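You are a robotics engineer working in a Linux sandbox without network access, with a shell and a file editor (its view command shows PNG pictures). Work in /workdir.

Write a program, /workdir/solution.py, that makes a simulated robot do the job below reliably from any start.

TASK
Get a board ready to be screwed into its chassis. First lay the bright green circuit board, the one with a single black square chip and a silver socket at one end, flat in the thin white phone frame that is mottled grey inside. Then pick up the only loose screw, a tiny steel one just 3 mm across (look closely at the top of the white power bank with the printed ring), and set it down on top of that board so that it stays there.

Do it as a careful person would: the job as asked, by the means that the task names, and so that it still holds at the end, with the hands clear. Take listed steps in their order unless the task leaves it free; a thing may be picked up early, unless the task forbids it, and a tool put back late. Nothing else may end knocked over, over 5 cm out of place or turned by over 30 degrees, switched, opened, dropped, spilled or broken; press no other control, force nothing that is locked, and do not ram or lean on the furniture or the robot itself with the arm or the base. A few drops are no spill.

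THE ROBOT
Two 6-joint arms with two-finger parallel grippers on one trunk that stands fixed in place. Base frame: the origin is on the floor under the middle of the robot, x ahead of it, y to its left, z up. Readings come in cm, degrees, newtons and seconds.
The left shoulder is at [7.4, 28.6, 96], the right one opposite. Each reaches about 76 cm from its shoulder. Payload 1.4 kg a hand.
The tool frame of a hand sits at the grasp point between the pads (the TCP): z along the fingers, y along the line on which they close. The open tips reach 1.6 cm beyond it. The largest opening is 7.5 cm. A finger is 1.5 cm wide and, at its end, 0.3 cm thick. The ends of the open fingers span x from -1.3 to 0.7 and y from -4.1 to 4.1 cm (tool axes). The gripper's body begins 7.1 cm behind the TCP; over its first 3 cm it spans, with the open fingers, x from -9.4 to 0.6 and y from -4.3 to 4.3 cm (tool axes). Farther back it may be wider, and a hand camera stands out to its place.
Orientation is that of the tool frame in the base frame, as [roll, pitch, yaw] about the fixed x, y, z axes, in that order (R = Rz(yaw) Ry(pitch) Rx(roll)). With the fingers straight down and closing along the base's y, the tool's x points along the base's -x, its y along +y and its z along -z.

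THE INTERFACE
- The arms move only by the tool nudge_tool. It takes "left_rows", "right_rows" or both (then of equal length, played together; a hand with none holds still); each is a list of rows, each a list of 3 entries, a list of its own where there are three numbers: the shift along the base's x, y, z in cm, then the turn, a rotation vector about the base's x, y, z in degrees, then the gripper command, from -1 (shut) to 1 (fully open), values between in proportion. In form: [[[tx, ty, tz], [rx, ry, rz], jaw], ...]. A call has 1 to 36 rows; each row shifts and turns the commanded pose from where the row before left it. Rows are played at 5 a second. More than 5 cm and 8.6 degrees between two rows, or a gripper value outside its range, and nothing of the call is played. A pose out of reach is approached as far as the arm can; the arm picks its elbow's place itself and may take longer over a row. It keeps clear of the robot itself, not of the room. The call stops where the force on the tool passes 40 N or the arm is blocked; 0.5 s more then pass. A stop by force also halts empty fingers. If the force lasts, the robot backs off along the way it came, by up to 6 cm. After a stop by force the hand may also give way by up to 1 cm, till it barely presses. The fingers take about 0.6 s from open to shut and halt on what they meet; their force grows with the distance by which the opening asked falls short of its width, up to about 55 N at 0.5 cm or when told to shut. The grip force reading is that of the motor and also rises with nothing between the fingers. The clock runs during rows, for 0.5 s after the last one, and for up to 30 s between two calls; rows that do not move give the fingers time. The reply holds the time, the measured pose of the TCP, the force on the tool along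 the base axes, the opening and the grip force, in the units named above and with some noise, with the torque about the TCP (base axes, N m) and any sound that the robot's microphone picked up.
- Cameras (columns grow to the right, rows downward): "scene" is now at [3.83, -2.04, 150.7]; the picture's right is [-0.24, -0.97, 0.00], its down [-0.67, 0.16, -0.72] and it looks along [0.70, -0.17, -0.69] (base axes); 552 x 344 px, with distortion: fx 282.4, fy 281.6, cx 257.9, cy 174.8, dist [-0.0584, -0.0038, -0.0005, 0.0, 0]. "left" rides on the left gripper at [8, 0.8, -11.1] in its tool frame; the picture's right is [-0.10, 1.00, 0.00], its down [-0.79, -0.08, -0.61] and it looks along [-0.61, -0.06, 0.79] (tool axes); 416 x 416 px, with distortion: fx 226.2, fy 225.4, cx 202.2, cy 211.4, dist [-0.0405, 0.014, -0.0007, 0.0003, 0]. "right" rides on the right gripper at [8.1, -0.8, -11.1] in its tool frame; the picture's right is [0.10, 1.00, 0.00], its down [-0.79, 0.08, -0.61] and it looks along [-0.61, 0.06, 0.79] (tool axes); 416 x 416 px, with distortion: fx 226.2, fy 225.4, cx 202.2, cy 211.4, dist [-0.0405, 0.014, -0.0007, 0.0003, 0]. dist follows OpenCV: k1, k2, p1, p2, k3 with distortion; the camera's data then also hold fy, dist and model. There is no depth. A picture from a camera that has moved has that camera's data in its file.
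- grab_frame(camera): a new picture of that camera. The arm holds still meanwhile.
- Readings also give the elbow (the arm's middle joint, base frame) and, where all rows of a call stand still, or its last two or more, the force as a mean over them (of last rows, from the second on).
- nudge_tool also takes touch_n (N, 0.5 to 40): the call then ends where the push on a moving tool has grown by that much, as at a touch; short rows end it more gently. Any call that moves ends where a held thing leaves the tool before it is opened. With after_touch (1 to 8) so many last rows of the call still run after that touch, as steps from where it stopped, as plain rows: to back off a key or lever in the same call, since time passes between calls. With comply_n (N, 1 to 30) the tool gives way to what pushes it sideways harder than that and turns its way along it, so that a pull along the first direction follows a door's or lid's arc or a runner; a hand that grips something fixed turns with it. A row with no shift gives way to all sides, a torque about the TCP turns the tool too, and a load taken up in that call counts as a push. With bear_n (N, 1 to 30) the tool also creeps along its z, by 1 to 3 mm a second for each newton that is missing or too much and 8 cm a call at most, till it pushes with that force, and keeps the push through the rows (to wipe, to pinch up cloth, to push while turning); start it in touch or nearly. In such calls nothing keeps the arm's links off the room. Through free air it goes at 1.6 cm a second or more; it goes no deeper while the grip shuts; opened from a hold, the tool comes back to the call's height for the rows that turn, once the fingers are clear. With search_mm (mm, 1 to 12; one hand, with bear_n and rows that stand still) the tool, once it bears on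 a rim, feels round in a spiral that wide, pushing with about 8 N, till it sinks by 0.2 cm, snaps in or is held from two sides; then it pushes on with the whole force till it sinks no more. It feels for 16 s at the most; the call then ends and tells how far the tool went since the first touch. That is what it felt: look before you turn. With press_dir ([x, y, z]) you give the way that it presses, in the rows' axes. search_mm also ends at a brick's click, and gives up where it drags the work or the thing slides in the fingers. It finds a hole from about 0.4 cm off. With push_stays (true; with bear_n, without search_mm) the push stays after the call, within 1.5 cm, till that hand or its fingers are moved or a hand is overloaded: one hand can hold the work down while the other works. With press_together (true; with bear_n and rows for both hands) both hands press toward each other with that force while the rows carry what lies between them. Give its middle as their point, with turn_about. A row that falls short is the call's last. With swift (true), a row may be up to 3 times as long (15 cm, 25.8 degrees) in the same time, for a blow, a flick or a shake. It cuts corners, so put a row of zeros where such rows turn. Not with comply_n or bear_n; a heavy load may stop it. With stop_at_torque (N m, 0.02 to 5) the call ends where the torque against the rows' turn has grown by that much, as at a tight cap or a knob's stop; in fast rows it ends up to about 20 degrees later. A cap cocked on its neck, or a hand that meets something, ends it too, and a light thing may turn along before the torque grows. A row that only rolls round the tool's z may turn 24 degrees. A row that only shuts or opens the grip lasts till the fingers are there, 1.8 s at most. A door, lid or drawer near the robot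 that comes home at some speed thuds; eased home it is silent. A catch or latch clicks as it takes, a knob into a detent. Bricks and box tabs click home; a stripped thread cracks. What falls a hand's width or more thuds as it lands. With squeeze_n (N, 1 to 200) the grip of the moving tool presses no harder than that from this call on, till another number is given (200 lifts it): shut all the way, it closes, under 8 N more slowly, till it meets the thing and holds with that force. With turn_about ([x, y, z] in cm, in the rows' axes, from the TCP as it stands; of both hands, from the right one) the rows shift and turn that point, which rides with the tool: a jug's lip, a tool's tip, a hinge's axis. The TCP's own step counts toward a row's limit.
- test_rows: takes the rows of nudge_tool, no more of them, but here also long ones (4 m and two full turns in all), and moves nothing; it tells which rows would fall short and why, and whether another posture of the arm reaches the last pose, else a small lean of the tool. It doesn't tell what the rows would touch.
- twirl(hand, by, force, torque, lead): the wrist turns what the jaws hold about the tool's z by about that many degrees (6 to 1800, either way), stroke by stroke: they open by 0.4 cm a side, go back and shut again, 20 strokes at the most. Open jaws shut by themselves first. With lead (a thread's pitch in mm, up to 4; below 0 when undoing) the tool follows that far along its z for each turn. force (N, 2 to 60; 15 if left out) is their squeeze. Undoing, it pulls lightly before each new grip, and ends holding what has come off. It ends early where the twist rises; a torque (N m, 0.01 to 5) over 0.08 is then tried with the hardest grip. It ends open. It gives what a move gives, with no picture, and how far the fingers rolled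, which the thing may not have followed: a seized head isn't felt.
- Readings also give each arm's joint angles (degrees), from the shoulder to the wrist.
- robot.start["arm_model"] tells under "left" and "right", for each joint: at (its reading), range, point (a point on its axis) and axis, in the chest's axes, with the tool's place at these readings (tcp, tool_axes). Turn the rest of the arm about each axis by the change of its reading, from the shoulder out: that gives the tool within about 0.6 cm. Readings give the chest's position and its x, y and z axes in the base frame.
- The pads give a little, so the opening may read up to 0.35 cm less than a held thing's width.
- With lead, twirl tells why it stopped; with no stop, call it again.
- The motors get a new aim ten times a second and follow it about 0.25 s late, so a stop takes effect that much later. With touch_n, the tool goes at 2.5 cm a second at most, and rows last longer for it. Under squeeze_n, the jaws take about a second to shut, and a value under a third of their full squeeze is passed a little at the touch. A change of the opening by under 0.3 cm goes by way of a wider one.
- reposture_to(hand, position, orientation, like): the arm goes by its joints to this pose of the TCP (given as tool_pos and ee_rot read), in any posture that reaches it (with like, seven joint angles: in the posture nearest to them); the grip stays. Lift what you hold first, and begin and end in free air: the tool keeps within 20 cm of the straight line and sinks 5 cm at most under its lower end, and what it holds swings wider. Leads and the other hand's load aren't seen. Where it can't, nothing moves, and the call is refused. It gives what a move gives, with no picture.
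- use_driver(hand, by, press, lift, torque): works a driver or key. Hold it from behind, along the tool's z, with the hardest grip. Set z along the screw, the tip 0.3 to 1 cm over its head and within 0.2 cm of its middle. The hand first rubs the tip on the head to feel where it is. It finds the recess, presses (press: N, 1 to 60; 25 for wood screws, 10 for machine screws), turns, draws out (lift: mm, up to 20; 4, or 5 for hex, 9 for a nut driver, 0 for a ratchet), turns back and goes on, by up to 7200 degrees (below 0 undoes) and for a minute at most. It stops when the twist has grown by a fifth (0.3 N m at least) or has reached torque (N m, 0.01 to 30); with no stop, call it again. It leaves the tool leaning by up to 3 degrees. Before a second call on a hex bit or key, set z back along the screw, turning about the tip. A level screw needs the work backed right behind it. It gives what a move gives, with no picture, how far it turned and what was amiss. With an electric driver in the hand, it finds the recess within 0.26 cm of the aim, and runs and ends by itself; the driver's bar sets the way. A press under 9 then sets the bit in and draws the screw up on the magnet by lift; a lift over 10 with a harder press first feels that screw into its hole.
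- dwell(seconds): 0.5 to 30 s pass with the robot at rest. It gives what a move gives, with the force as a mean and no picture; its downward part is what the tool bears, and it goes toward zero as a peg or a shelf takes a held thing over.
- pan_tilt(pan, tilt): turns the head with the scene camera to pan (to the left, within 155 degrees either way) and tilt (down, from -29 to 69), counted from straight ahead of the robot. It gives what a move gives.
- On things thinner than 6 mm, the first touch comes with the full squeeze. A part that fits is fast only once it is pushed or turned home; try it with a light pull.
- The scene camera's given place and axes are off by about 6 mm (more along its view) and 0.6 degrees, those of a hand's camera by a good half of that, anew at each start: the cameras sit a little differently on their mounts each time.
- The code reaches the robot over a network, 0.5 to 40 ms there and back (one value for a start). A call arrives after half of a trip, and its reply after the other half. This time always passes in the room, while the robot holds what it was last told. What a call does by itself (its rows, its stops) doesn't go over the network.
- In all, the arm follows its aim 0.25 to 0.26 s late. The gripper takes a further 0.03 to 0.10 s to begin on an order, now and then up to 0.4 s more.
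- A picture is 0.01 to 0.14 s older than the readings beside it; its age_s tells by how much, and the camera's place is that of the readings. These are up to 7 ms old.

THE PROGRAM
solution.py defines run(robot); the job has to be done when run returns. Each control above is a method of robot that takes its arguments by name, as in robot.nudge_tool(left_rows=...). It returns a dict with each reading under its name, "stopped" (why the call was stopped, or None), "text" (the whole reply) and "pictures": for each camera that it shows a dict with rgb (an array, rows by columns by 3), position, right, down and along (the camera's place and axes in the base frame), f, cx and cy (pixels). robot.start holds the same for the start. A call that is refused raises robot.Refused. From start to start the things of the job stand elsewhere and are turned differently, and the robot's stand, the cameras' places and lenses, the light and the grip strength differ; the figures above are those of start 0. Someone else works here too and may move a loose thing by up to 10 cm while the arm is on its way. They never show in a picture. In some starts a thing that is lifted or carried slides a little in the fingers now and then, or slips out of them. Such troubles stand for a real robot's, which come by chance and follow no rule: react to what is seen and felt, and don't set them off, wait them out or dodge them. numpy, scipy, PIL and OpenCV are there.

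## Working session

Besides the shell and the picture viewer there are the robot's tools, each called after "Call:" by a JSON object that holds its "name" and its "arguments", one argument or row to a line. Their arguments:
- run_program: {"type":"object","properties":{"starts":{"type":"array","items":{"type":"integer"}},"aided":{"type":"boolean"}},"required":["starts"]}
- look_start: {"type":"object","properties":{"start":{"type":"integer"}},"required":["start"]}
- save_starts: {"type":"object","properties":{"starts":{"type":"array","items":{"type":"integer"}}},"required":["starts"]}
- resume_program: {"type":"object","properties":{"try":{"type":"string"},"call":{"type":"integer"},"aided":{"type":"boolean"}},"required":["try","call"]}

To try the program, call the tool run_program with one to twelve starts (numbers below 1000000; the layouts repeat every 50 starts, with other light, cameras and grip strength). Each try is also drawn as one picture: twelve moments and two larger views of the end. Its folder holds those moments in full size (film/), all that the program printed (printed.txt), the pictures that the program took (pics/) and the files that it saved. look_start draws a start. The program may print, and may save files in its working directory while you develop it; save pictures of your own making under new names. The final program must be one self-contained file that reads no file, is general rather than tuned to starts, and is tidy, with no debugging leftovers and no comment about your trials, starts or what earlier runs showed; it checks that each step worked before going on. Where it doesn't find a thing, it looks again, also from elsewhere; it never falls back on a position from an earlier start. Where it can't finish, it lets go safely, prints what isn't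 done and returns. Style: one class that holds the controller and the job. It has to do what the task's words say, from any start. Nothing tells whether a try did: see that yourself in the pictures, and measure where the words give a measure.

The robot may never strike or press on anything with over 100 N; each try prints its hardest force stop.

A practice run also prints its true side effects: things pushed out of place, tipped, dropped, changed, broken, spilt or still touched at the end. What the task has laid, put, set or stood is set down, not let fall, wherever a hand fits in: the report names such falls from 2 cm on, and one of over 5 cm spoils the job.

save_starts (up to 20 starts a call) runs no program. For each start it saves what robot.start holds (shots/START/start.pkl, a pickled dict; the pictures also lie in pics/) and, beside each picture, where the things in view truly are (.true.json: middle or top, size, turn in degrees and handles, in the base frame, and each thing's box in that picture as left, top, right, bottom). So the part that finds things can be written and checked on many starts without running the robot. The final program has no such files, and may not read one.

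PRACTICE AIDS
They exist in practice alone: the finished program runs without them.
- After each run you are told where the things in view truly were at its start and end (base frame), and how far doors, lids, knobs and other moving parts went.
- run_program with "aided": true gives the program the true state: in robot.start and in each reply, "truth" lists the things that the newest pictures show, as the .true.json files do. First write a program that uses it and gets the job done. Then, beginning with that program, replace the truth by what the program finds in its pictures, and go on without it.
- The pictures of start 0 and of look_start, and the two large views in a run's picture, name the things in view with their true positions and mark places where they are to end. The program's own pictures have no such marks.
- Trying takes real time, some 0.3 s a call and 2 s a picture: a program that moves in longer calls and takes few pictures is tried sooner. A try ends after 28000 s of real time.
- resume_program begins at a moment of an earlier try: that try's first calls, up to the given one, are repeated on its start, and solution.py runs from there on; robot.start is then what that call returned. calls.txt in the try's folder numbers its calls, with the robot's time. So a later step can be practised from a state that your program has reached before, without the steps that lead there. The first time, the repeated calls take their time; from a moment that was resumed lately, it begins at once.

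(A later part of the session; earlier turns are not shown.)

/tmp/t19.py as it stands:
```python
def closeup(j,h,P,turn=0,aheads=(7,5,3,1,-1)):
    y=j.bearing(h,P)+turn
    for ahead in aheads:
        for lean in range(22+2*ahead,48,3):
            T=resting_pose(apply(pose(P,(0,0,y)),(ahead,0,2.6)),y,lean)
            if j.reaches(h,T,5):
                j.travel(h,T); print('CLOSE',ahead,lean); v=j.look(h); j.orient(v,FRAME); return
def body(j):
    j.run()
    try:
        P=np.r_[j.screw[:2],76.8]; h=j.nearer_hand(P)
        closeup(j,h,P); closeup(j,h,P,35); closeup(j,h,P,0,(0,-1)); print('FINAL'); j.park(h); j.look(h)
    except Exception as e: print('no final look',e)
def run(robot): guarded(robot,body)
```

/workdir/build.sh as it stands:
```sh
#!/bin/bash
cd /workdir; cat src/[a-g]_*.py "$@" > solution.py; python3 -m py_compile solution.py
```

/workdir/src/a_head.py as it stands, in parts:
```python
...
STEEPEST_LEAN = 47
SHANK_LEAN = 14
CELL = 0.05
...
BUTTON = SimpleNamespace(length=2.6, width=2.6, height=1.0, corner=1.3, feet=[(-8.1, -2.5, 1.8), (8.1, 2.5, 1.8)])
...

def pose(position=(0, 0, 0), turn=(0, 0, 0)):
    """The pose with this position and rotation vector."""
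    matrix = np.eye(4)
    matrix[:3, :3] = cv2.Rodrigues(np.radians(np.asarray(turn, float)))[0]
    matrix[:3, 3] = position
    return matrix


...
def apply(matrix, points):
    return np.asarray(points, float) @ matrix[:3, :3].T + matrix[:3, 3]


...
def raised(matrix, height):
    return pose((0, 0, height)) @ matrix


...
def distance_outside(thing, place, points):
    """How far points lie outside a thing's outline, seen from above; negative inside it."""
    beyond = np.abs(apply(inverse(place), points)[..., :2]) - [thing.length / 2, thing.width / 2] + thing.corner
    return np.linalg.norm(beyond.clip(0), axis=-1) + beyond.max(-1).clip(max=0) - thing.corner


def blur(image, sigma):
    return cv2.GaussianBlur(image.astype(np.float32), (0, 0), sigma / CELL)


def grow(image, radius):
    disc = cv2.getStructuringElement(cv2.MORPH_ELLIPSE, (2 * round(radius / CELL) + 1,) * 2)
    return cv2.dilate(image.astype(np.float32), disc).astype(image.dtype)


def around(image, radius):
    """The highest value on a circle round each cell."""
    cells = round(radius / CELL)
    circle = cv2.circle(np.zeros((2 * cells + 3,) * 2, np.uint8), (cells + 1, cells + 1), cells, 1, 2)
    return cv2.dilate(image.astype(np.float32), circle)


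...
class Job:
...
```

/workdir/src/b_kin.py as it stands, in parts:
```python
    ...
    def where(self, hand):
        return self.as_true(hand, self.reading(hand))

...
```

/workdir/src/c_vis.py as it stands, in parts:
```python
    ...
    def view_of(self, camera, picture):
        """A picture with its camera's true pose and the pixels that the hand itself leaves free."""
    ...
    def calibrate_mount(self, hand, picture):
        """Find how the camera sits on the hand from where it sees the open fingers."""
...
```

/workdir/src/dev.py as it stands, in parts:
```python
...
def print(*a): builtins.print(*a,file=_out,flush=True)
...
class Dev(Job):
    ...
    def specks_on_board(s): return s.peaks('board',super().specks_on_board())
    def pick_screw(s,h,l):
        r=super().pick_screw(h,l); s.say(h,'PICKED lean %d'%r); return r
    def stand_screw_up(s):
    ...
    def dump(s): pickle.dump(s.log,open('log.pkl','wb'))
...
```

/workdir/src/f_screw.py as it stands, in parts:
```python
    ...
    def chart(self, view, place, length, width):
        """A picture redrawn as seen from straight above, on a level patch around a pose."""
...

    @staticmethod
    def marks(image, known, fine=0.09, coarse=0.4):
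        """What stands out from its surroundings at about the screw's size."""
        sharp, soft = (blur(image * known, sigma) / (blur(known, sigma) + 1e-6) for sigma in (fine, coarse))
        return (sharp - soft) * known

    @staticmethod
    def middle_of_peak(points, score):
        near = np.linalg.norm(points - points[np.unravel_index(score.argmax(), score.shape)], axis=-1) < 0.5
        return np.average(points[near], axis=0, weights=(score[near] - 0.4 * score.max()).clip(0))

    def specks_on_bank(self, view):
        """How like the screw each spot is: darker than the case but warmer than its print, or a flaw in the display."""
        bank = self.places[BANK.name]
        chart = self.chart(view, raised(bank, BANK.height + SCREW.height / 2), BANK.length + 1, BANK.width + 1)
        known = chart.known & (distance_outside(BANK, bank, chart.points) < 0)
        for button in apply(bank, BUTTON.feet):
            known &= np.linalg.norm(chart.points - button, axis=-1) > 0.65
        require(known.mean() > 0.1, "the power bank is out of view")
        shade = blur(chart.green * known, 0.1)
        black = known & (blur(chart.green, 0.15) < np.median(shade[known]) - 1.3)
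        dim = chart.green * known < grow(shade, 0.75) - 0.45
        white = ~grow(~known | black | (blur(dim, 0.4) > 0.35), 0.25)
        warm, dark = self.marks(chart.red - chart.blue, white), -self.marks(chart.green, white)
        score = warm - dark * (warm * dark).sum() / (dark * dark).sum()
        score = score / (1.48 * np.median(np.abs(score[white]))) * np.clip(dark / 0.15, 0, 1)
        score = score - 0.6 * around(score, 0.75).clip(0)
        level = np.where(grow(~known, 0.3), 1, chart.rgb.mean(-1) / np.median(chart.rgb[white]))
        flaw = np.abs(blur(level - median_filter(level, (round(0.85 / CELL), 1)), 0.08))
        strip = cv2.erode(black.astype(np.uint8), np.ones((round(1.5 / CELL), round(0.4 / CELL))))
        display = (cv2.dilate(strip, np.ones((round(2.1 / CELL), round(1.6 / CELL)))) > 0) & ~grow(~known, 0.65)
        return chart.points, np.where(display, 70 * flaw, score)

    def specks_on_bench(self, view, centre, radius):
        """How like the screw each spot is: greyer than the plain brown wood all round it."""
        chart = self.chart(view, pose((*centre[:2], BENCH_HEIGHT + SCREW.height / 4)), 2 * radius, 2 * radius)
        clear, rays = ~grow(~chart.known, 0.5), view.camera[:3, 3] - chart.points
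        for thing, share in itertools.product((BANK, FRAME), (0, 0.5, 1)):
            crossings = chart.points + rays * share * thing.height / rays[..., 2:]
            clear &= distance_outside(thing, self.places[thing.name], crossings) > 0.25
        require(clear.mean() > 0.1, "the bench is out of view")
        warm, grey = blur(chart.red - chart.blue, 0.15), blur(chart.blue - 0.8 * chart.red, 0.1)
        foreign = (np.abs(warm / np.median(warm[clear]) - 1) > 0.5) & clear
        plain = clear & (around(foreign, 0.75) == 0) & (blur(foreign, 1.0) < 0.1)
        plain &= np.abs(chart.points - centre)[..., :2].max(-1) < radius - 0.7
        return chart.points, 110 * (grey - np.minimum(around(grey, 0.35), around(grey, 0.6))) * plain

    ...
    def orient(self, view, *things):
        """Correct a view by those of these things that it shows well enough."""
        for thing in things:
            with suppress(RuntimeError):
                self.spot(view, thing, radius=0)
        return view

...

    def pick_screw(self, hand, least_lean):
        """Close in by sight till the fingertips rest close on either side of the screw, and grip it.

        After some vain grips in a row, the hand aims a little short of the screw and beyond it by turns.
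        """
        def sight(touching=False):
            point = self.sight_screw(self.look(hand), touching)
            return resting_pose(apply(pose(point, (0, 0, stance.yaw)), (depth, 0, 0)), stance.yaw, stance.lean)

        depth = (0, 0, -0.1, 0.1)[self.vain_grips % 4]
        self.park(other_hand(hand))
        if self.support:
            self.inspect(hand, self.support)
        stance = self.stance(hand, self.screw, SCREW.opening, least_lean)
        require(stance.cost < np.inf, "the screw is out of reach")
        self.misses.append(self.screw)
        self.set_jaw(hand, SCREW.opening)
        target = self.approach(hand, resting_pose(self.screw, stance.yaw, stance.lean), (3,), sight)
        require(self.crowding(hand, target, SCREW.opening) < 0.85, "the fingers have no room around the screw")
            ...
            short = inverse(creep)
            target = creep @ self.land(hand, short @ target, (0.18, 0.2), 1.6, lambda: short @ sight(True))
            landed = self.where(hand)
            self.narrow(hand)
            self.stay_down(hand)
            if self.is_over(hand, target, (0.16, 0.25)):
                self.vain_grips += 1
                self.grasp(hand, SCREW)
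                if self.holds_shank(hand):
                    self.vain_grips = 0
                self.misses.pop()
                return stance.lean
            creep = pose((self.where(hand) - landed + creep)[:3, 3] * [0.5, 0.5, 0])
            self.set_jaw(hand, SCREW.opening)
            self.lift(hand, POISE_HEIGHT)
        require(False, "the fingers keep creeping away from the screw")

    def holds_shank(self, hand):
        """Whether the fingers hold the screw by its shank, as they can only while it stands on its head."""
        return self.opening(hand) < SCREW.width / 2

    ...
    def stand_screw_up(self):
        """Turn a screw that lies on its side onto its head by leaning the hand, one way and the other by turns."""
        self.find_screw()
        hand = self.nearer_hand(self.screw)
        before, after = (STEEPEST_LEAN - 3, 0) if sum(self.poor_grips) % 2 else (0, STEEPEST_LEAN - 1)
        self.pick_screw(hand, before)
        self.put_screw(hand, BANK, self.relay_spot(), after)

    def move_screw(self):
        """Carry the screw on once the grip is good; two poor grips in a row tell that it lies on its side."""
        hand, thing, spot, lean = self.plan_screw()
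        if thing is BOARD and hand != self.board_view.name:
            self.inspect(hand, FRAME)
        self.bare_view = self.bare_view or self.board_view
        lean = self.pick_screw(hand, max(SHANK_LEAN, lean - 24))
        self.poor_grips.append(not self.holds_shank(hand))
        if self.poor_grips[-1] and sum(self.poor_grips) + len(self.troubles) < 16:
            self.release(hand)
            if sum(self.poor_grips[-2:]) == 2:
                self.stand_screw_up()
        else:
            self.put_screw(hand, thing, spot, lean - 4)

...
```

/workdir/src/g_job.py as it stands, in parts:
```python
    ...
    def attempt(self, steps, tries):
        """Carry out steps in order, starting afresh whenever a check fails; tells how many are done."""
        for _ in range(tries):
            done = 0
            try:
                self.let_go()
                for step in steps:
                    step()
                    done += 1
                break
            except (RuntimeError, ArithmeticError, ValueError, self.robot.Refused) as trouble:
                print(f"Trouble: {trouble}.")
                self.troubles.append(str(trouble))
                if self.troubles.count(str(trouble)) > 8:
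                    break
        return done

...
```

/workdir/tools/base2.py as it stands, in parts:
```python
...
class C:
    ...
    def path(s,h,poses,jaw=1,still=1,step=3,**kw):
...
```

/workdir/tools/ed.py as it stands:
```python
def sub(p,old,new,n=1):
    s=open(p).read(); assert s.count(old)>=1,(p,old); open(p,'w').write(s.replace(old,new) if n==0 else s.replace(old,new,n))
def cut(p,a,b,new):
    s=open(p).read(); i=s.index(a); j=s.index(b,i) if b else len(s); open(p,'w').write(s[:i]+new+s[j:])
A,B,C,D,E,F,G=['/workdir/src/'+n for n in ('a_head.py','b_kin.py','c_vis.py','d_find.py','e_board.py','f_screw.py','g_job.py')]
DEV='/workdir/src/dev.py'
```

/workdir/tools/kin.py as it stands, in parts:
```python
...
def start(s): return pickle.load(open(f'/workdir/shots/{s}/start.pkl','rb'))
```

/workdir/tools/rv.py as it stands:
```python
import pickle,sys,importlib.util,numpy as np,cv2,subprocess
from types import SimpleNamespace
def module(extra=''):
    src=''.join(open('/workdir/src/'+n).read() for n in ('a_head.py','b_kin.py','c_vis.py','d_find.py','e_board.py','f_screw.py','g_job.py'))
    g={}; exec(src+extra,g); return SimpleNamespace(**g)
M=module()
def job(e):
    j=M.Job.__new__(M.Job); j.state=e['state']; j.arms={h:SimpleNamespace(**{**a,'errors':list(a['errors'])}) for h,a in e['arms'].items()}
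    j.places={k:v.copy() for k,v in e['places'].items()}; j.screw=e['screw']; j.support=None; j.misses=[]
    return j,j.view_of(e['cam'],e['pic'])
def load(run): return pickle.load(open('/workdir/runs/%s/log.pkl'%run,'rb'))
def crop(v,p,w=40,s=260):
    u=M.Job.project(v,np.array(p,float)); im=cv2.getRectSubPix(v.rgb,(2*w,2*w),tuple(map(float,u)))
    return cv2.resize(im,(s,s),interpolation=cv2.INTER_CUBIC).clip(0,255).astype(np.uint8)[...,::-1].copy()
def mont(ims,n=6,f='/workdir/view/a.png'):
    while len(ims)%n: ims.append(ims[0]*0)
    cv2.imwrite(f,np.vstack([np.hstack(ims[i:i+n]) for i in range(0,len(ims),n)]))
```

```bash
cd /workdir; cat > /tmp/e.py <<'E'
exec(open('tools/ed.py').read())
sub(F,'''        level = np.where(grow(~known, 0.3), 1, chart.rgb.mean(-1) / np.median(chart.rgb[white]))
        flaw = np.abs(blur(level - median_filter(level, (round(0.85 / CELL), 1)), 0.08))
        strip = cv2.erode(black.astype(np.uint8), np.ones((round(1.5 / CELL), round(0.4 / CELL))))
        display = (cv2.dilate(strip, np.ones((round(2.1 / CELL), round(1.6 / CELL)))) > 0) & ~grow(~known, 0.65)
        return chart.points, np.where(display, 70 * flaw, score)
''','''        level = np.where(grow(~known, 0.3), 1, chart.rgb.mean(-1) / np.median(chart.rgb[white]))
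        display, flaws = self.flaws_in_display(level, black)
        return chart.points, np.where(display & ~grow(~known, 0.65), flaws, score)
''')
sub(F,'''    def specks_on_bank(self, view):
''','''    @staticmethod
    def flaws_in_display(level, black):
        """Where the bank's display is, and how much each spot there departs from a plain black rectangle."""
        strip = cv2.erode(black.astype(np.uint8), np.ones((round(1.5 / CELL), round(0.4 / CELL))))
        display = cv2.dilate(strip, np.ones((round(2.5 / CELL), round(1.6 / CELL)))) > 0
        rectangle = np.outer((black & display).any(1), (black & display).any(0))
        along = np.abs(blur(level - median_filter(level, (round(0.85 / CELL), 1)), 0.08))
        within = blur((level - blur(~rectangle, 0.1)) * rectangle, 0.08)
        return display, 70 * np.maximum(along, within)

    def specks_on_bank(self, view):
''')
E
python3 /tmp/e.py
cat > /tmp/dv.py <<'E'
import sys,glob,json; sys.path.insert(0,'/workdir/tools')
from rv import *
np.set_printoptions(precision=1,suppress=True)
keep={}
orig=M.Job.flaws_in_display
def spy(level,black):
    d,f=orig(level,black); keep.update(level=level,d=d,f=f); return d,f
M.Job.flaws_in_display=staticmethod(spy)
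def rate(j,v):
    j.orient(v,M.BANK); P,S=j.specks_on_bank(v); S2=np.where(keep['d']&(S==keep['f']),S,0); i=np.unravel_index(S2.argmax(),S.shape); return S2[i],P[i],S2
if sys.argv[1]=='pos':
  st=pickle.load(open('/workdir/shots/29/start.pkl','rb'))
  j=M.Job(SimpleNamespace(start=st))
  def pic(n):
    d=json.load(open('/workdir/runs/068_start229/pics/%s.json'%n)); d['rgb']=cv2.imread('/workdir/runs/068_start229/pics/%s.png'%n)[...,::-1].copy(); return d
  j.calibrate_mount('left',pic('000_left'))
  j.places={'power bank':M.pose((52.9,10,76),(0,0,90)),'frame':M.pose((62.4,-19,76),(0,0,-9)),'board':M.pose((62.4,-19,76.6))}
  ims=[]
  for n in '057 060 062 066 079 098 121 123 126 128 130 132 135 144'.split():
    v=j.view_of('left',pic(n+'_left'))
    try: s,p,S=rate(j,v)
    except RuntimeError as e: print(n,e); continue
    print(n,'%.1f'%s,p)
else:
  out=[]
  for run in sorted(glob.glob('/workdir/runs/066_*')+glob.glob('/workdir/runs/054_*'))[int(sys.argv[1])::2]:
    r=run.split('/')[-1]
    try: L=load(r)
    except Exception: continue
    es=[(k,e) for k,e in enumerate(L) if e['cam']=='left' and 'power bank' in e['places']][:9]
    for k,e in es:
        j,v=job(e)
        try: s,p,S=rate(j,v)
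        except RuntimeError: continue
        out.append((round(float(s),1),r,k))
  print(len(out),sorted(out)[-8:],np.percentile([o[0] for o in out],[50,75,90]))
E
python3 /tmp/dv.py pos; (timeout 200 python3 /tmp/dv.py 0 &  timeout 200 python3 /tmp/dv.py 1; wait)
```

```text
057 4.1 [54.1  2.  78. ]
060 18.6 [53.7  1.1 78. ]
062 9.5 [54.2  2.2 78. ]
066 16.4 [53.8  2.3 78. ]
079 2.6 [52.5  0.8 78. ]
098 6.9 [50.   1.2 78. ]
121 10.3 [50.5  1.1 78. ]
123 8.3 [50.4  1.8 78. ]
126 21.4 [53.5  1.1 78. ]
128 7.0 [50.2  1.6 78. ]
130 12.9 [50.1  1.5 78. ]
132 8.1 [50.4  1.8 78. ]
135 0.0 [58.2 -0.1 78. ]
144 0.0 [57.8 -0.6 78. ]
44 [(28.8, '066_start181', 13), (31.1, '066_start221', 21), (31.3, '066_start223', 12), (31.4, '066_start223', 10), (32.7, '066_start181', 19), (32.8, '066_start221', 20), (35.7, '066_start223', 13), (47.4, '066_start221', 17)] [10.2 21.7 31.4]
47 [(18.8, '054_start154', 22), (21.6, '066_start186', 59), (21.8, '054_start154', 15), (24.9, '054_start154', 18), (29.7, '066_start154', 17), (29.7, '066_start220', 13), (33.1, '066_start154', 10), (34.5, '066_start224', 11)] [ 6.2 16.9 23. ]
```

```bash
cd /workdir; cat > /tmp/dv2.py <<'E'
import sys,glob,json; sys.path.insert(0,'/workdir/tools')
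from rv import *
keep={}; data=[]
orig=M.Job.flaws_in_display
def spy(level,black):
    d,f=orig(level,black); keep.update(level=level,black=black,d=d); return d,f
M.Job.flaws_in_display=staticmethod(spy)
def rate(j,v,tag):
    j.orient(v,M.BANK); P,S=j.specks_on_bank(v)
    ch=j.chart(v,M.raised(j.places['power bank'],1.95),20,9); known=ch.known&(M.distance_outside(M.BANK,j.places['power bank'],ch.points)<0)
    for b in M.apply(j.places['power bank'],M.BUTTON.feet): known&=np.linalg.norm(ch.points-b,axis=-1)>.65
    if keep['d'].any(): data.append(dict(tag=tag,level=keep['level'],black=keep['black'],known=known,P=P.astype(np.float32)))
if sys.argv[1]=='pos':
  st=pickle.load(open('/workdir/shots/29/start.pkl','rb'))
  j=M.Job(SimpleNamespace(start=st))
  def pic(n):
    d=json.load(open('/workdir/runs/068_start229/pics/%s.json'%n)); d['rgb']=cv2.imread('/workdir/runs/068_start229/pics/%s.png'%n)[...,::-1].copy(); return d
  j.calibrate_mount('left',pic('000_left'))
  j.places={'power bank':M.pose((52.9,10,76),(0,0,90)),'frame':M.pose((62.4,-19,76),(0,0,-9)),'board':M.pose((62.4,-19,76.6))}
  for n in '057 060 062 066 079 098 121 123 126 128 130 132'.split():
    try: rate(j,j.view_of('left',pic(n+'_left')),n)
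    except RuntimeError as e: pass
else:
  for run in sorted(glob.glob('/workdir/runs/066_*')+glob.glob('/workdir/runs/05[124]_*'))[int(sys.argv[1])::2]:
    r=run.split('/')[-1]
    try: L=load(r)
    except Exception: continue
    es=[(k,e) for k,e in enumerate(L) if e['cam']=='left' and 'power bank' in e['places'] and np.linalg.norm(np.array(e['pic']['position'])[:2]-e['places']['power bank'][:2,3]+[10,-3])<9][:7]
    for k,e in es:
        j,v=job(e)
        try: rate(j,v,'%s#%d'%(r.replace('_start','s'),k))
        except RuntimeError: continue
pickle.dump(data,open('/tmp/disp_%s.pkl'%sys.argv[1],'wb')); print(len(data))
E
python3 /tmp/dv2.py pos; (timeout 100 python3 /tmp/dv2.py 0 &  timeout 100 python3 /tmp/dv2.py 1; wait)
cat > /tmp/dv3.py <<'E'
import sys; sys.path.insert(0,'/workdir/tools')
from rv import *
D=pickle.load(open('/tmp/disp_pos.pkl','rb'))+pickle.load(open('/tmp/disp_0.pkl','rb'))[::5][:16]
ims=[]
for d in D:
    l=d['level']; b=d['black']; sl=slice(0,55) if b[:,:200].sum()>b[:,200:].sum() else slice(345,400)
    im=np.dstack([(l[:,sl]*200).clip(0,255)]*3).astype(np.uint8); im[...,2]=np.where(b[:,sl],90,im[...,2])
    im=cv2.resize(im,None,fx=2,fy=2); cv2.putText(im,d['tag'],(2,12),0,.4,(0,0,255),1); ims.append(im)
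mont(ims,14)
E
python3 /tmp/dv3.py
```

```text
12
98
101
```

View /workdir/view/a.png

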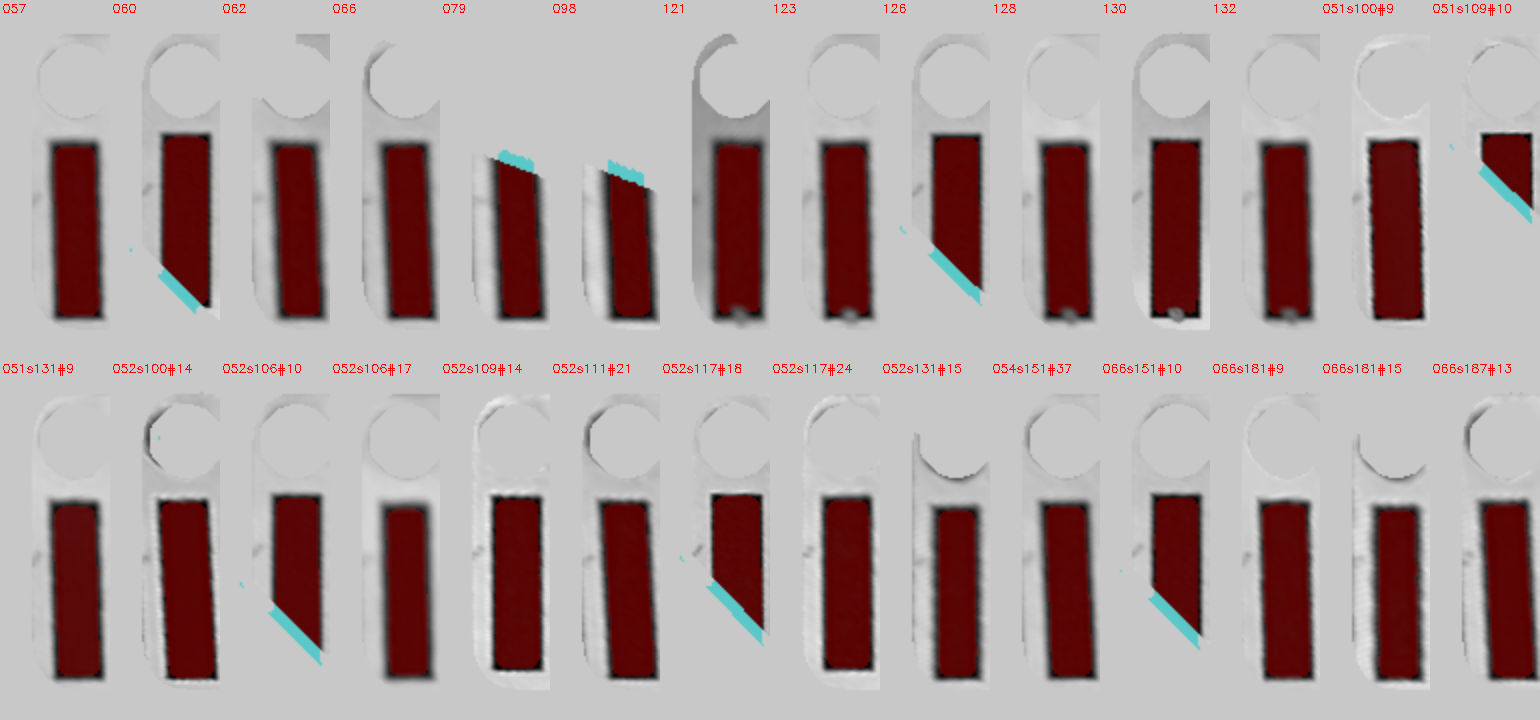

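```bash
cd /workdir; cat > /tmp/dv4.py <<'E'
import sys; sys.path.insert(0,'/workdir/tools')
from rv import *
from scipy.ndimage import median_filter
blur,grow,CELL=M.blur,M.grow,M.CELL
x,y=np.meshgrid(np.arange(-10,10,CELL),np.arange(-4.5,4.5,CELL)); Pl=np.stack([x,y,0*x],-1)
ins=M.distance_outside(M.BANK,np.eye(4),Pl)<0
for b in M.BUTTON.feet: ins&=np.hypot(x-b[0],y-b[1])>.7
def f(d,mode):
    level,black,known=d['level'],d['black'],d['known']
    strip=cv2.erode(black.astype(np.uint8),np.ones((30,8)))
    display=cv2.dilate(strip,np.ones((42,32)))>0
    along=np.abs(blur(level-median_filter(level,(17,1)),.08))
    old=70*along*(display&~grow(~known,.65))
    if mode==0: return old
    core=cv2.dilate(strip,np.ones((mode[2],1)))>0
    cut=~known&cv2.erode(ins.astype(np.uint8),np.ones((3,3))).astype(bool)
    across=np.abs(blur((level-median_filter(level,(1,mode[0]))),.08))*core
    return np.maximum(old,mode[3]*across*(~grow(cut,.65)&~grow(~known,mode[1])))
P=pickle.load(open('/tmp/disp_pos.pkl','rb')); N=pickle.load(open('/tmp/disp_0.pkl','rb'))+pickle.load(open('/tmp/disp_1.pkl','rb'))
for mode in (0,(17,.4,46,70),(17,.4,46,110),(21,.4,46,70),(13,.4,46,110)):
    print(mode,[(d['tag'],round(float(f(d,mode).max()),1)) for d in P])
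    r=sorted((round(float(f(d,mode).max()),1),d['tag']) for d in N); print('    ',r[len(r)//2],r[-20],r[-7:])
E
python3 /tmp/dv4.py
```

```text
0 [('057', 2.7), ('060', 2.8), ('062', 4.5), ('066', 3.4), ('079', 2.6), ('098', 4.8), ('121', 2.1), ('123', 4.6), ('126', 1.8), ('128', 4.0), ('130', 3.4), ('132', 3.3)]
     (3.6, '066s187#9') (5.5, '066s221#17') [(7.0, '066s221#21'), (7.1, '066s222#23'), (7.2, '052s120#21'), (7.3, '052s100#13'), (7.3, '066s223#14'), (7.6, '066s223#15'), (7.9, '052s117#21')]
(17, 0.4, 46, 70) [('057', 2.7), ('060', 2.8), ('062', 4.5), ('066', 3.4), ('079', 2.6), ('098', 4.8), ('121', 15.5), ('123', 16.1), ('126', 1.8), ('128', 15.2), ('130', 22.3), ('132', 14.1)]
     (3.8, '051s100#10') (6.0, '051s117#16') [(7.2, '052s120#21'), (7.3, '052s100#13'), (7.3, '066s223#14'), (7.6, '066s223#15'), (7.9, '052s117#21'), (8.3, '066s223#9'), (8.4, '052s120#17')]
(17, 0.4, 46, 110) [('057', 2.8), ('060', 2.8), ('062', 4.5), ('066', 3.5), ('079', 2.6), ('098', 4.8), ('121', 24.4), ('123', 25.4), ('126', 1.8), ('128', 23.9), ('130', 35.1), ('132', 22.2)]
     (4.3, '066s188#21') (7.2, '052s120#21') [(8.2, '066s181#9'), (8.4, '066s220#10'), (8.5, '052s100#10'), (8.6, '051s109#9'), (9.5, '051s117#16'), (13.0, '066s223#9'), (13.2, '052s120#17')]
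(21, 0.4, 46, 70) [('057', 2.7), ('060', 2.8), ('062', 4.5), ('066', 3.4), ('079', 2.6), ('098', 4.8), ('121', 18.3), ('123', 18.5), ('126', 1.8), ('128', 16.5), ('130', 26.8), ('132', 16.2)]
     (3.9, '052s101#11') (6.2, '052s117#17') [(7.2, '052s120#21'), (7.3, '052s100#13'), (7.3, '066s223#14'), (7.6, '066s223#15'), (7.9, '052s117#21'), (9.1, '066s223#9'), (9.9, '052s120#17')]
(13, 0.4, 46, 110) [('057', 2.7), ('060', 2.8), ('062', 4.5), ('066', 3.4), ('079', 2.6), ('098', 4.8), ('121', 14.1), ('123', 15.6), ('126', 1.8), ('128', 13.2), ('130', 14.1), ('132', 14.3)]
     (4.0, '052s106#12') (6.2, '066s181#9') [(7.2, '052s120#21'), (7.3, '052s100#13'), (7.3, '066s223#14'), (7.6, '066s223#15'), (7.9, '052s117#21'), (8.6, '052s120#17'), (9.8, '066s223#9')]
```

```bash
cd /workdir; cat > /tmp/e.py <<'E'
exec(open('tools/ed.py').read())
sub(F,'''        """Where the bank's display is, and how much each spot there departs from a plain black rectangle."""
        strip = cv2.erode(black.astype(np.uint8), np.ones((round(1.5 / CELL), round(0.4 / CELL))))
        display = cv2.dilate(strip, np.ones((round(2.5 / CELL), round(1.6 / CELL)))) > 0
        rectangle = np.outer((black & display).any(1), (black & display).any(0))
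        along = np.abs(blur(level - median_filter(level, (round(0.85 / CELL), 1)), 0.08))
        within = blur((level - blur(~rectangle, 0.1)) * rectangle, 0.08)
        return display, 70 * np.maximum(along, within)
''','''        """Where the bank's display is, and how much each spot there departs from a plain black strip."""
        core = cv2.erode(black.astype(np.uint8), box(1.5, 0.4))
        along, across = (np.abs(blur(level - median_filter(level, footprint=window), 0.08))
                         for window in (box(0.85, CELL), box(CELL, 0.85)))
        return cv2.dilate(core, box(2.3, 1.6)) > 0, np.maximum(70 * along, 60 * across * cv2.dilate(core, box(2.3, CELL)))
''')
sub(F,'''        return chart.points, np.where(display & ~grow(~known, 0.65), flaws, score)
''','''        return chart.points, np.where(display & ~grow(~chart.known, 0.65) & ~grow(~known, 0.45), flaws, score)
''')
sub(F,'''        return cv2.dilate(core, box(2.3, 1.6)) > 0, np.maximum(70 * along, 60 * across * cv2.dilate(core, box(2.3, CELL)))
''','''        across = across * cv2.dilate(core, box(2.3, CELL))
        return cv2.dilate(core, box(2.3, 1.6)) > 0, np.maximum(70 * along, 60 * across)
''')
sub(A,'''def around(image, radius):''','''def box(height, width):
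    return np.ones((round(height / CELL), round(width / CELL)))


def around(image, radius):''')
E
python3 /tmp/e.py; python3 /tmp/dv.py pos; (timeout 200 python3 /tmp/dv.py 0 &  timeout 200 python3 /tmp/dv.py 1; wait)
```

```text
057 3.5 [53.1  0.5 78. ]
060 5.5 [52.9  0.8 78. ]
062 4.8 [53.2  0.7 78. ]
066 4.7 [52.8  0.8 78. ]
079 4.9 [52.5  0.7 78. ]
098 4.8 [49.7  2.3 78. ]
121 13.3 [50.4  0.7 78. ]
123 13.8 [50.3  1.8 78. ]
126 6.5 [52.9  0.8 78. ]
128 13.0 [50.1  1.9 78. ]
130 19.2 [50.1  1.5 78. ]
132 12.1 [50.3  2.1 78. ]
135 0.0 [58.2 -0.1 78. ]
144 0.0 [57.8 -0.6 78. ]
44 [(7.2, '066_start181', 10), (7.3, '066_start223', 14), (7.4, '066_start181', 19), (7.6, '066_start187', 10), (7.6, '066_start187', 11), (7.6, '066_start223', 15), (8.0, '066_start223', 13), (8.2, '066_start223', 10)] [5.6 7.  7.5]
47 [(6.3, '066_start154', 10), (6.4, '054_start154', 22), (6.7, '066_start220', 13), (7.0, '054_start154', 15), (7.8, '066_start220', 11), (7.8, '066_start220', 15), (7.9, '066_start220', 19), (8.5, '066_start220', 14)] [4.2 5.5 6.8]
```

```bash
cd /workdir; cat > /tmp/e.py <<'E'
exec(open('tools/ed.py').read())
s=open(F).read()
a=s.index('    @staticmethod\n    def flaws_in_display'); b=s.index('    def specks_on_bank')
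s=s[:a]+s[b:]
a=s.index('        display, flaws = self.flaws_in_display'); b=s.index('    def specks_on_bench')
s=s[:a]+'''        along, across = (np.abs(blur(level - median_filter(level, footprint=window), 0.08))
                         for window in (box(0.85, CELL), box(CELL, 0.85)))
        strip = cv2.erode(black.astype(np.uint8), box(1.5, 0.4))
        display = (cv2.dilate(strip, box(2.1, 1.6)) > 0) & ~grow(~known, 0.65)
        midline = (cv2.dilate(strip, box(2.3, CELL)) > 0) & ~grow(~chart.known, 0.65) & ~grow(~known, 0.45)
        score = np.where(display, 70 * along, score)
        return chart.points, np.where(midline, np.maximum(score, 60 * across), score)

'''+s[b:]
open(F,'w').write(s)
sub(F,'''    def pick_screw(self, hand, least_lean):
        """Close in by sight till the fingertips rest close on either side of the screw, and grip it.

        After some vain grips in a row, the hand aims a little short of the screw and beyond it by turns.
        """''','''    def pick_screw(self, hand, least_lean, depth=0.0):
        """Close in by sight till the fingertips rest on either side of the screw, this far past it, and grip it.

        After some vain grips in a row, the hand aims a little short of that and beyond it by turns.
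        """''')
sub(F,'''        depth = (0, 0, -0.1, 0.1)[self.vain_grips % 4]
''','''        depth += (0, 0, -0.1, 0.1)[self.vain_grips % 4]
''')
sub(F,'''                if self.holds_shank(hand):
                    self.vain_grips = 0
''','''                self.vain_grips = 0
''')
sub(F,'''(STEEPEST_LEAN - 3, 0) if sum(self.poor_grips) % 2 else (0, STEEPEST_LEAN - 1)''','''(0, STEEPEST_LEAN - 1) if sum(self.poor_grips) % 2 else (STEEPEST_LEAN - 3, 0)''')
sub(F,'''        """Carry the screw on once the grip is good; two poor grips in a row tell that it lies on its side."""
''','''        """Carry the screw on once the grip is good.

        After a grip on its head the hand stays farther back, where the edge of its pads clears the head of a
        standing screw; three such grips in a row tell that it lies on its side.
        """
''')
sub(F,'''max(SHANK_LEAN, lean - 24))
''','''max(SHANK_LEAN, lean - 24), -0.12 * sum(self.poor_grips[-2:]))
''')
sub(F,'''sum(self.poor_grips[-2:]) == 2:''','''sum(self.poor_grips[-3:]) == 3:''')
sub(G,'''self.troubles.count(str(trouble)) > 8:''','''self.troubles.count(str(trouble)) > 8 or self.vain_searches > 4:''')
sub('src/dev.py','''    def pick_screw(s,h,l):
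        r=super().pick_screw(h,l)''','''    def pick_screw(s,h,*l):
        r=super().pick_screw(h,*l)''')
E
python3 /tmp/e.py; cat > /tmp/dv.py <<'E'
import sys,glob,json; sys.path.insert(0,'/workdir/tools')
from rv import *
np.set_printoptions(precision=1,suppress=True)
st=pickle.load(open('/workdir/shots/29/start.pkl','rb'))
j=M.Job(SimpleNamespace(start=st))
def pic(n):
    d=json.load(open('/workdir/runs/068_start229/pics/%s.json'%n)); d['rgb']=cv2.imread('/workdir/runs/068_start229/pics/%s.png'%n)[...,::-1].copy(); return d
j.calibrate_mount('left',pic('000_left'))
j.places={'power bank':M.pose((52.9,10,76),(0,0,90)),'frame':M.pose((62.4,-19,76),(0,0,-9)),'board':M.pose((62.4,-19,76.6))}
for n in '057 060 062 066 079 098 121 123 126 128 130 132 135 144'.split():
    v=j.view_of('left',pic(n+'_left'))
    try: j.orient(v,M.BANK); P,S=j.specks_on_bank(v)
    except RuntimeError as e: print(n,e); continue
    print(n,'%.1f'%S.max(),j.middle_of_peak(P,S))
E
python3 /tmp/dv.py; sed -n '/def specks_on_bank/,/def specks_on_bench/p' src/f_screw.py
```

```text
057 15.4 [53.5 11.5 77.9]
060 19.2 [53.2 11.7 78. ]
062 10.5 [53.6 11.7 78. ]
066 16.6 [53.3 11.7 78. ]
079 13.8 [53.1 11.5 77.9]
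098 9.6 [53.  11.5 78. ]
121 13.3 [50.4  0.9 77.9]
123 13.8 [50.3  1.8 77.9]
126 3.9 [51.7  7.6 77.9]
128 13.0 [50.2  1.6 77.9]
130 19.2 [50.1  1.5 78. ]
132 12.1 [50.3  1.9 78. ]
135 2.8 [54.2 11.7 78. ]
144 4.2 [50.3  7.4 78. ]
    def specks_on_bank(self, view):
        """How like the screw each spot is: darker than the case but warmer than its print, or a flaw in the display."""
        bank = self.places[BANK.name]
        chart = self.chart(view, raised(bank, BANK.height + SCREW.height / 2), BANK.length + 1, BANK.width + 1)
        known = chart.known & (distance_outside(BANK, bank, chart.points) < 0)
        for button in apply(bank, BUTTON.feet):
            known &= np.linalg.norm(chart.points - button, axis=-1) > 0.65
        require(known.mean() > 0.1, "the power bank is out of view")
        shade = blur(chart.green * known, 0.1)
        black = known & (blur(chart.green, 0.15) < np.median(shade[known]) - 1.3)
        dim = chart.green * known < grow(shade, 0.75) - 0.45
        white = ~grow(~known | black | (blur(dim, 0.4) > 0.35), 0.25)
        warm, dark = self.marks(chart.red - chart.blue, white), -self.marks(chart.green, white)
        score = warm - dark * (warm * dark).sum() / (dark * dark).sum()
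        score = score / (1.48 * np.median(np.abs(score[white]))) * np.clip(dark / 0.15, 0, 1)
        score = score - 0.6 * around(score, 0.75).clip(0)
        level = np.where(grow(~known, 0.3), 1, chart.rgb.mean(-1) / np.median(chart.rgb[white]))
        along, across = (np.abs(blur(level - median_filter(level, footprint=window), 0.08))
                         for window in (box(0.85, CELL), box(CELL, 0.85)))
        strip = cv2.erode(black.astype(np.uint8), box(1.5, 0.4))
        display = (cv2.dilate(strip, box(2.1, 1.6)) > 0) & ~grow(~known, 0.65)
        midline = (cv2.dilate(strip, box(2.3, CELL)) > 0) & ~grow(~chart.known, 0.65) & ~grow(~known, 0.45)
        score = np.where(display, 70 * along, score)
        return chart.points, np.where(midline, np.maximum(score, 60 * across), score)

    def specks_on_bench(self, view, centre, radius):
```

```bash
cd /workdir; ./build.sh src/dev.py /tmp/t19.py; awk 'length>120' src/[a-g]*.py
```

```text
        print('   ',tag,h[0],'true',w[:3,3],'lag',(r-a.aim)[:3,3],np.round(turn_of(r@inverse(a.aim)),1),'F',L.get(h+'_mean force',L[h+'_ft_force']),'op',L[h+'_opening'],L[h+'_finger_force'],L['stopped'] or '',L['clock'])
        s.log.append(dict(cam=c,pic=r['pictures'][c],state={k:v for k,v in s.state.items() if k not in('pictures','text')},truth=s.truth,arms=arms,places=dict(s.places),screw=s.screw,support=s.support and s.support.name))
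        print('  look#%d'%(len(s.log)-1),c,'t=%.0f'%s.state['clock'],' '.join('%s%s/%s/%s'%(n.split()[-1],t['centre'],t.get('yaw'),t.get('tilt')) for n,t in s.truth.items() if n in('charging board','tiny loose screw')))
        print('    spot',thing.name,p[:3,3],'%.1f'%yaw_of(p),'err',s.error_near(view.name,view.pivot),'q',s.joint_angles(view.name))
        t=time.process_time(); p=super().plan_board(*a); g=p[1].pose; print('plan',p[0],'w',p[1].width,g[:3,3],'face %.0f lean %.0f'%(np.degrees(np.arctan2(-g[0,1],g[1,1])),np.degrees(np.arccos(-g[2,2]))),'%.1fs'%(time.process_time()-t)); return p
        r=super().land(h,T,*a,**k); w=s.where(h); s.say(h,'landed miss %s %s'%((w-T)[:3,3],np.round(turn_of(w@inverse(T)),1))); return r
        finally: print('    trace z-floor/aim-floor',' '.join('%.2f/%.2f'%(z-floor,a-floor) for z,a in s.trace)); s.trace=None
        r=super().board_is_seated(); m=inverse(s.places['frame'])@s.places['board']; print('    seated',r,m[:3,3],yaw_of(m)); return r
            x=[l for l in s.state['text'].splitlines() if not l.startswith(('left_','right_','clock','chest','head','left joints','right joints','truth'))]
        t=time.process_time(); p=super().plan_screw(); print('PLAN',p[0],p[1].name,p[2:],'%.1fs'%(time.process_time()-t)); return p
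            i=np.unravel_index(S.argmax(),S.shape); o.append('%.1f@%s'%(S[i],np.round(P[i][:2],1))); S[np.linalg.norm(P-P[i],axis=-1)<.8]=0
```

Call:
{"name": "run_program", "arguments": {
  "starts": [154,225,166,168,236,229]
}}

```text
start 154: the program ran to its end; ended at 991 s after 487 calls; force stops 0; side effects: loose screw was dragged, not carried; picture: runs/070_start154/film.png
truly, at the start (base frame, cm): charging board middle [53.5, -16.9, 76.3], turned -58.0 degrees; white phone frame middle [62.5, -3.6, 76.3], turned -16.0 degrees; wireless power bank middle [52.9, 15.0, 76.9], turned 0.0 degrees; power bank button middle [55.4, 6.9, 77.9], slid to -0.0 (shut 0.0, open 0.2)
truly, at the end (base frame, cm): charging board middle [62.8, -3.7, 76.9], turned -16.0 degrees; white phone frame middle [62.4, -3.9, 76.3], turned -15.0 degrees; wireless power bank middle [52.9, 14.9, 76.9], turned 0.0 degrees
truly, parts that move: power bank button slides from 0 (shut) to 2 (open) mm: -0 at the start, -0 to -0 on the way, -0 at the end; hot plate dial turns from -50 (shut) to 50 (open) degrees: -50 at the start, -50 to -50 on the way, -50 at the end; charger lid turns from 0 (shut) to 105 (open) degrees: -0 at the start, -0 to -0 on the way, -0 at the end; hot plate power button slides from 0 (shut) to 2 (open) mm: -0 at the start, -0 to -0 on the way, -0 at the end; alcohol spray bottle trigger turns from 0 (shut) to 20 (open) degrees: -0 at the start, -0 to -0 on the way, -0 at the end; charger power button slides from 0 (shut) to 2 (open) mm: -0 at the start, -0 to -0 on the way, -0 at the end

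start 225: the program ran to its end; ended at 1137 s after 615 calls; force stops 0; side effects: none; picture: runs/070_start225/film.png
truly, at the start (base frame, cm): charging board middle [36.0, -20.6, 76.3], turned 142.0 degrees; white phone frame middle [41.7, -6.8, 76.3], turned -23.0 degrees; power bank button middle [45.4, 6.9, 77.9], slid to -0.0 (shut 0.0, open 0.2); wireless power bank middle [42.9, 15.0, 76.9], turned 0.0 degrees; red opened phone middle [63.5, 7.0, 76.4], turned -90.0 degrees
truly, at the end (base frame, cm): charging board middle [41.9, -6.3, 76.9], turned 157.0 degrees; white phone frame middle [41.9, -6.6, 76.3], turned -24.0 degrees; wireless power bank middle [43.1, 15.6, 76.9], turned 0.0 degrees; power bank button middle [45.6, 7.5, 77.9], slid to -0.0 (shut 0.0, open 0.2)
truly, parts that move: power bank button slides from 0 (shut) to 2 (open) mm: -0 at the start, -0 to -0 on the way, -0 at the end; hot plate dial turns from -50 (shut) to 50 (open) degrees: -50 at the start, -50 to -50 on the way, -50 at the end; hot plate power button slides from 0 (shut) to 2 (open) mm: -0 at the start, -0 to -0 on the way, -0 at the end; charger lid turns from 0 (shut) to 105 (open) degrees: -0 at the start, -0 to -0 on the way, -0 at the end; charger power button slides from 0 (shut) to 2 (open) mm: -0 at the start, -0 to -0 on the way, -0 at the end; alcohol spray bottle trigger turns from 0 (shut) to 20 (open) degrees: -0 at the start, -0 to -0 on the way, -0 at the end; soldering iron power button slides from 0 (shut) to 2 (open) mm: -0 at the start, -0 to -0 on the way, -0 at the end

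start 166: the program ran to its end; ended at 170 s after 101 calls; force stops 0; side effects: none; picture: runs/070_start166/film.png
truly, at the start (base frame, cm): charging board middle [48.8, -27.4, 76.3], turned -178.0 degrees; white phone frame middle [50.9, -15.2, 76.3], turned 175.0 degrees; power bank button middle [45.4, 6.9, 77.9], slid to -0.0 (shut 0.0, open 0.2); wireless power bank middle [42.9, 15.0, 76.9], turned 0.0 degrees; red opened phone middle [63.5, 7.0, 76.4], turned -90.0 degrees
truly, at the end (base frame, cm): charging board middle [46.6, -17.8, 76.9], turned 177.0 degrees; white phone frame middle [46.0, -18.0, 76.3], turned 176.0 degrees; wireless power bank middle [42.9, 15.0, 76.9], turned 0.0 degrees
truly, parts that move: power bank button slides from 0 (shut) to 2 (open) mm: -0 at the start, -0 to -0 on the way, -0 at the end; hot plate dial turns from -50 (shut) to 50 (open) degrees: -50 at the start, -50 to -50 on the way, -50 at the end; charger lid turns from 0 (shut) to 105 (open) degrees: -0 at the start, -0 to -0 on the way, -0 at the end; hot plate power button slides from 0 (shut) to 2 (open) mm: -0 at the start, -0 to -0 on the way, -0 at the end; charger power button slides from 0 (shut) to 2 (open) mm: -0 at the start, -0 to -0 on the way, -0 at the end

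start 168: the program ran to its end; ended at 332 s after 187 calls; force stops 0; side effects: none; picture: runs/070_start168/film.png
truly, at the start (base frame, cm): charging board middle [44.6, -25.3, 76.3], turned -117.0 degrees; white phone frame middle [58.4, -10.8, 76.3], turned -4.0 degrees; wireless power bank middle [47.9, 10.0, 76.9], turned 0.0 degrees; power bank button middle [50.4, 1.9, 77.9], slid to -0.0 (shut 0.0, open 0.2); red opened phone middle [68.5, 2.0, 76.4], turned -90.0 degrees
truly, at the end (base frame, cm): charging board middle [58.5, -11.0, 76.9], turned 175.0 degrees; white phone frame middle [58.4, -10.8, 76.3], turned -4.0 degrees; wireless power bank middle [47.9, 10.0, 76.9], turned 0.0 degrees
truly, parts that move: power bank button slides from 0 (shut) to 2 (open) mm: -0 at the start, -0 to -0 on the way, -0 at the end; hot plate dial turns from -50 (shut) to 50 (open) degrees: -50 at the start, -50 to -50 on the way, -50 at the end; hot plate power button slides from 0 (shut) to 2 (open) mm: -0 at the start, -0 to -0 on the way, -0 at the end; charger lid turns from 0 (shut) to 105 (open) degrees: -0 at the start, -0 to -0 on the way, -0 at the end; charger power button slides from 0 (shut) to 2 (open) mm: -0 at the start, -0 to -0 on the way, -0 at the end; alcohol spray bottle trigger turns from 0 (shut) to 20 (open) degrees: -0 at the start, -0 to -0 on the way, -0 at the end

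start 236: the program ran to its end; ended at 373 s after 217 calls; force stops 0; side effects: none; picture: runs/070_start236/film.png
truly, at the start (base frame, cm): charging board middle [50.2, -22.5, 76.3], turned 41.0 degrees; white phone frame middle [57.7, -9.1, 76.3], turned 156.0 degrees; wireless power bank middle [42.9, 15.0, 76.9], turned 0.0 degrees; power bank button middle [45.4, 6.9, 77.9], slid to -0.0 (shut 0.0, open 0.2); red opened phone middle [63.5, 7.0, 76.4], turned -90.0 degrees
truly, at the end (base frame, cm): charging board middle [57.7, -9.2, 76.9], turned 156.0 degrees; white phone frame middle [57.7, -9.1, 76.3], turned 156.0 degrees; wireless power bank middle [42.9, 15.0, 76.9], turned 0.0 degrees
truly, parts that move: power bank button slides from 0 (shut) to 2 (open) mm: -0 at the start, -0 to -0 on the way, -0 at the end; hot plate dial turns from -50 (shut) to 50 (open) degrees: -50 at the start, -50 to -50 on the way, -50 at the end; hot plate power button slides from 0 (shut) to 2 (open) mm: -0 at the start, -0 to -0 on the way, -0 at the end; charger lid turns from 0 (shut) to 105 (open) degrees: -0 at the start, -0 to -0 on the way, -0 at the end; charger power button slides from 0 (shut) to 2 (open) mm: -0 at the start, -0 to -0 on the way, -0 at the end; alcohol spray bottle trigger turns from 0 (shut) to 20 (open) degrees: -0 at the start, -0 to -0 on the way, -0 at the end

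start 229: the program ran to its end; ended at 343 s after 210 calls; force stops 0; side effects: none; picture: runs/070_start229/film.png
truly, at the start (base frame, cm): charging board middle [46.3, -14.5, 76.3], turned 179.0 degrees; white phone frame middle [64.1, -10.8, 76.3], turned -9.0 degrees; wireless power bank middle [52.9, 10.0, 76.9], turned 0.0 degrees; power bank button middle [55.4, 1.9, 77.9], slid to -0.0 (shut 0.0, open 0.2)
truly, at the end (base frame, cm): charging board middle [64.1, -11.3, 76.9], turned 173.0 degrees; white phone frame middle [64.0, -11.3, 76.3], turned -8.0 degrees; wireless power bank middle [52.8, 9.6, 76.9], turned 0.0 degrees
truly, parts that move: power bank button slides from 0 (shut) to 2 (open) mm: -0 at the start, -0 to -0 on the way, -0 at the end; hot plate dial turns from -50 (shut) to 50 (open) degrees: -50 at the start, -50 to -50 on the way, -50 at the end; charger lid turns from 0 (shut) to 105 (open) degrees: -0 at the start, -0 to -0 on the way, -0 at the end; hot plate power button slides from 0 (shut) to 2 (open) mm: -0 at the start, -0 to -0 on the way, -0 at the end; charger power button slides from 0 (shut) to 2 (open) mm: -0 at the start, -0 to -0 on the way, -0 at the end; alcohol spray bottle trigger turns from 0 (shut) to 20 (open) degrees: -0 at the start, -0 to -0 on the way, -0 at the end
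```

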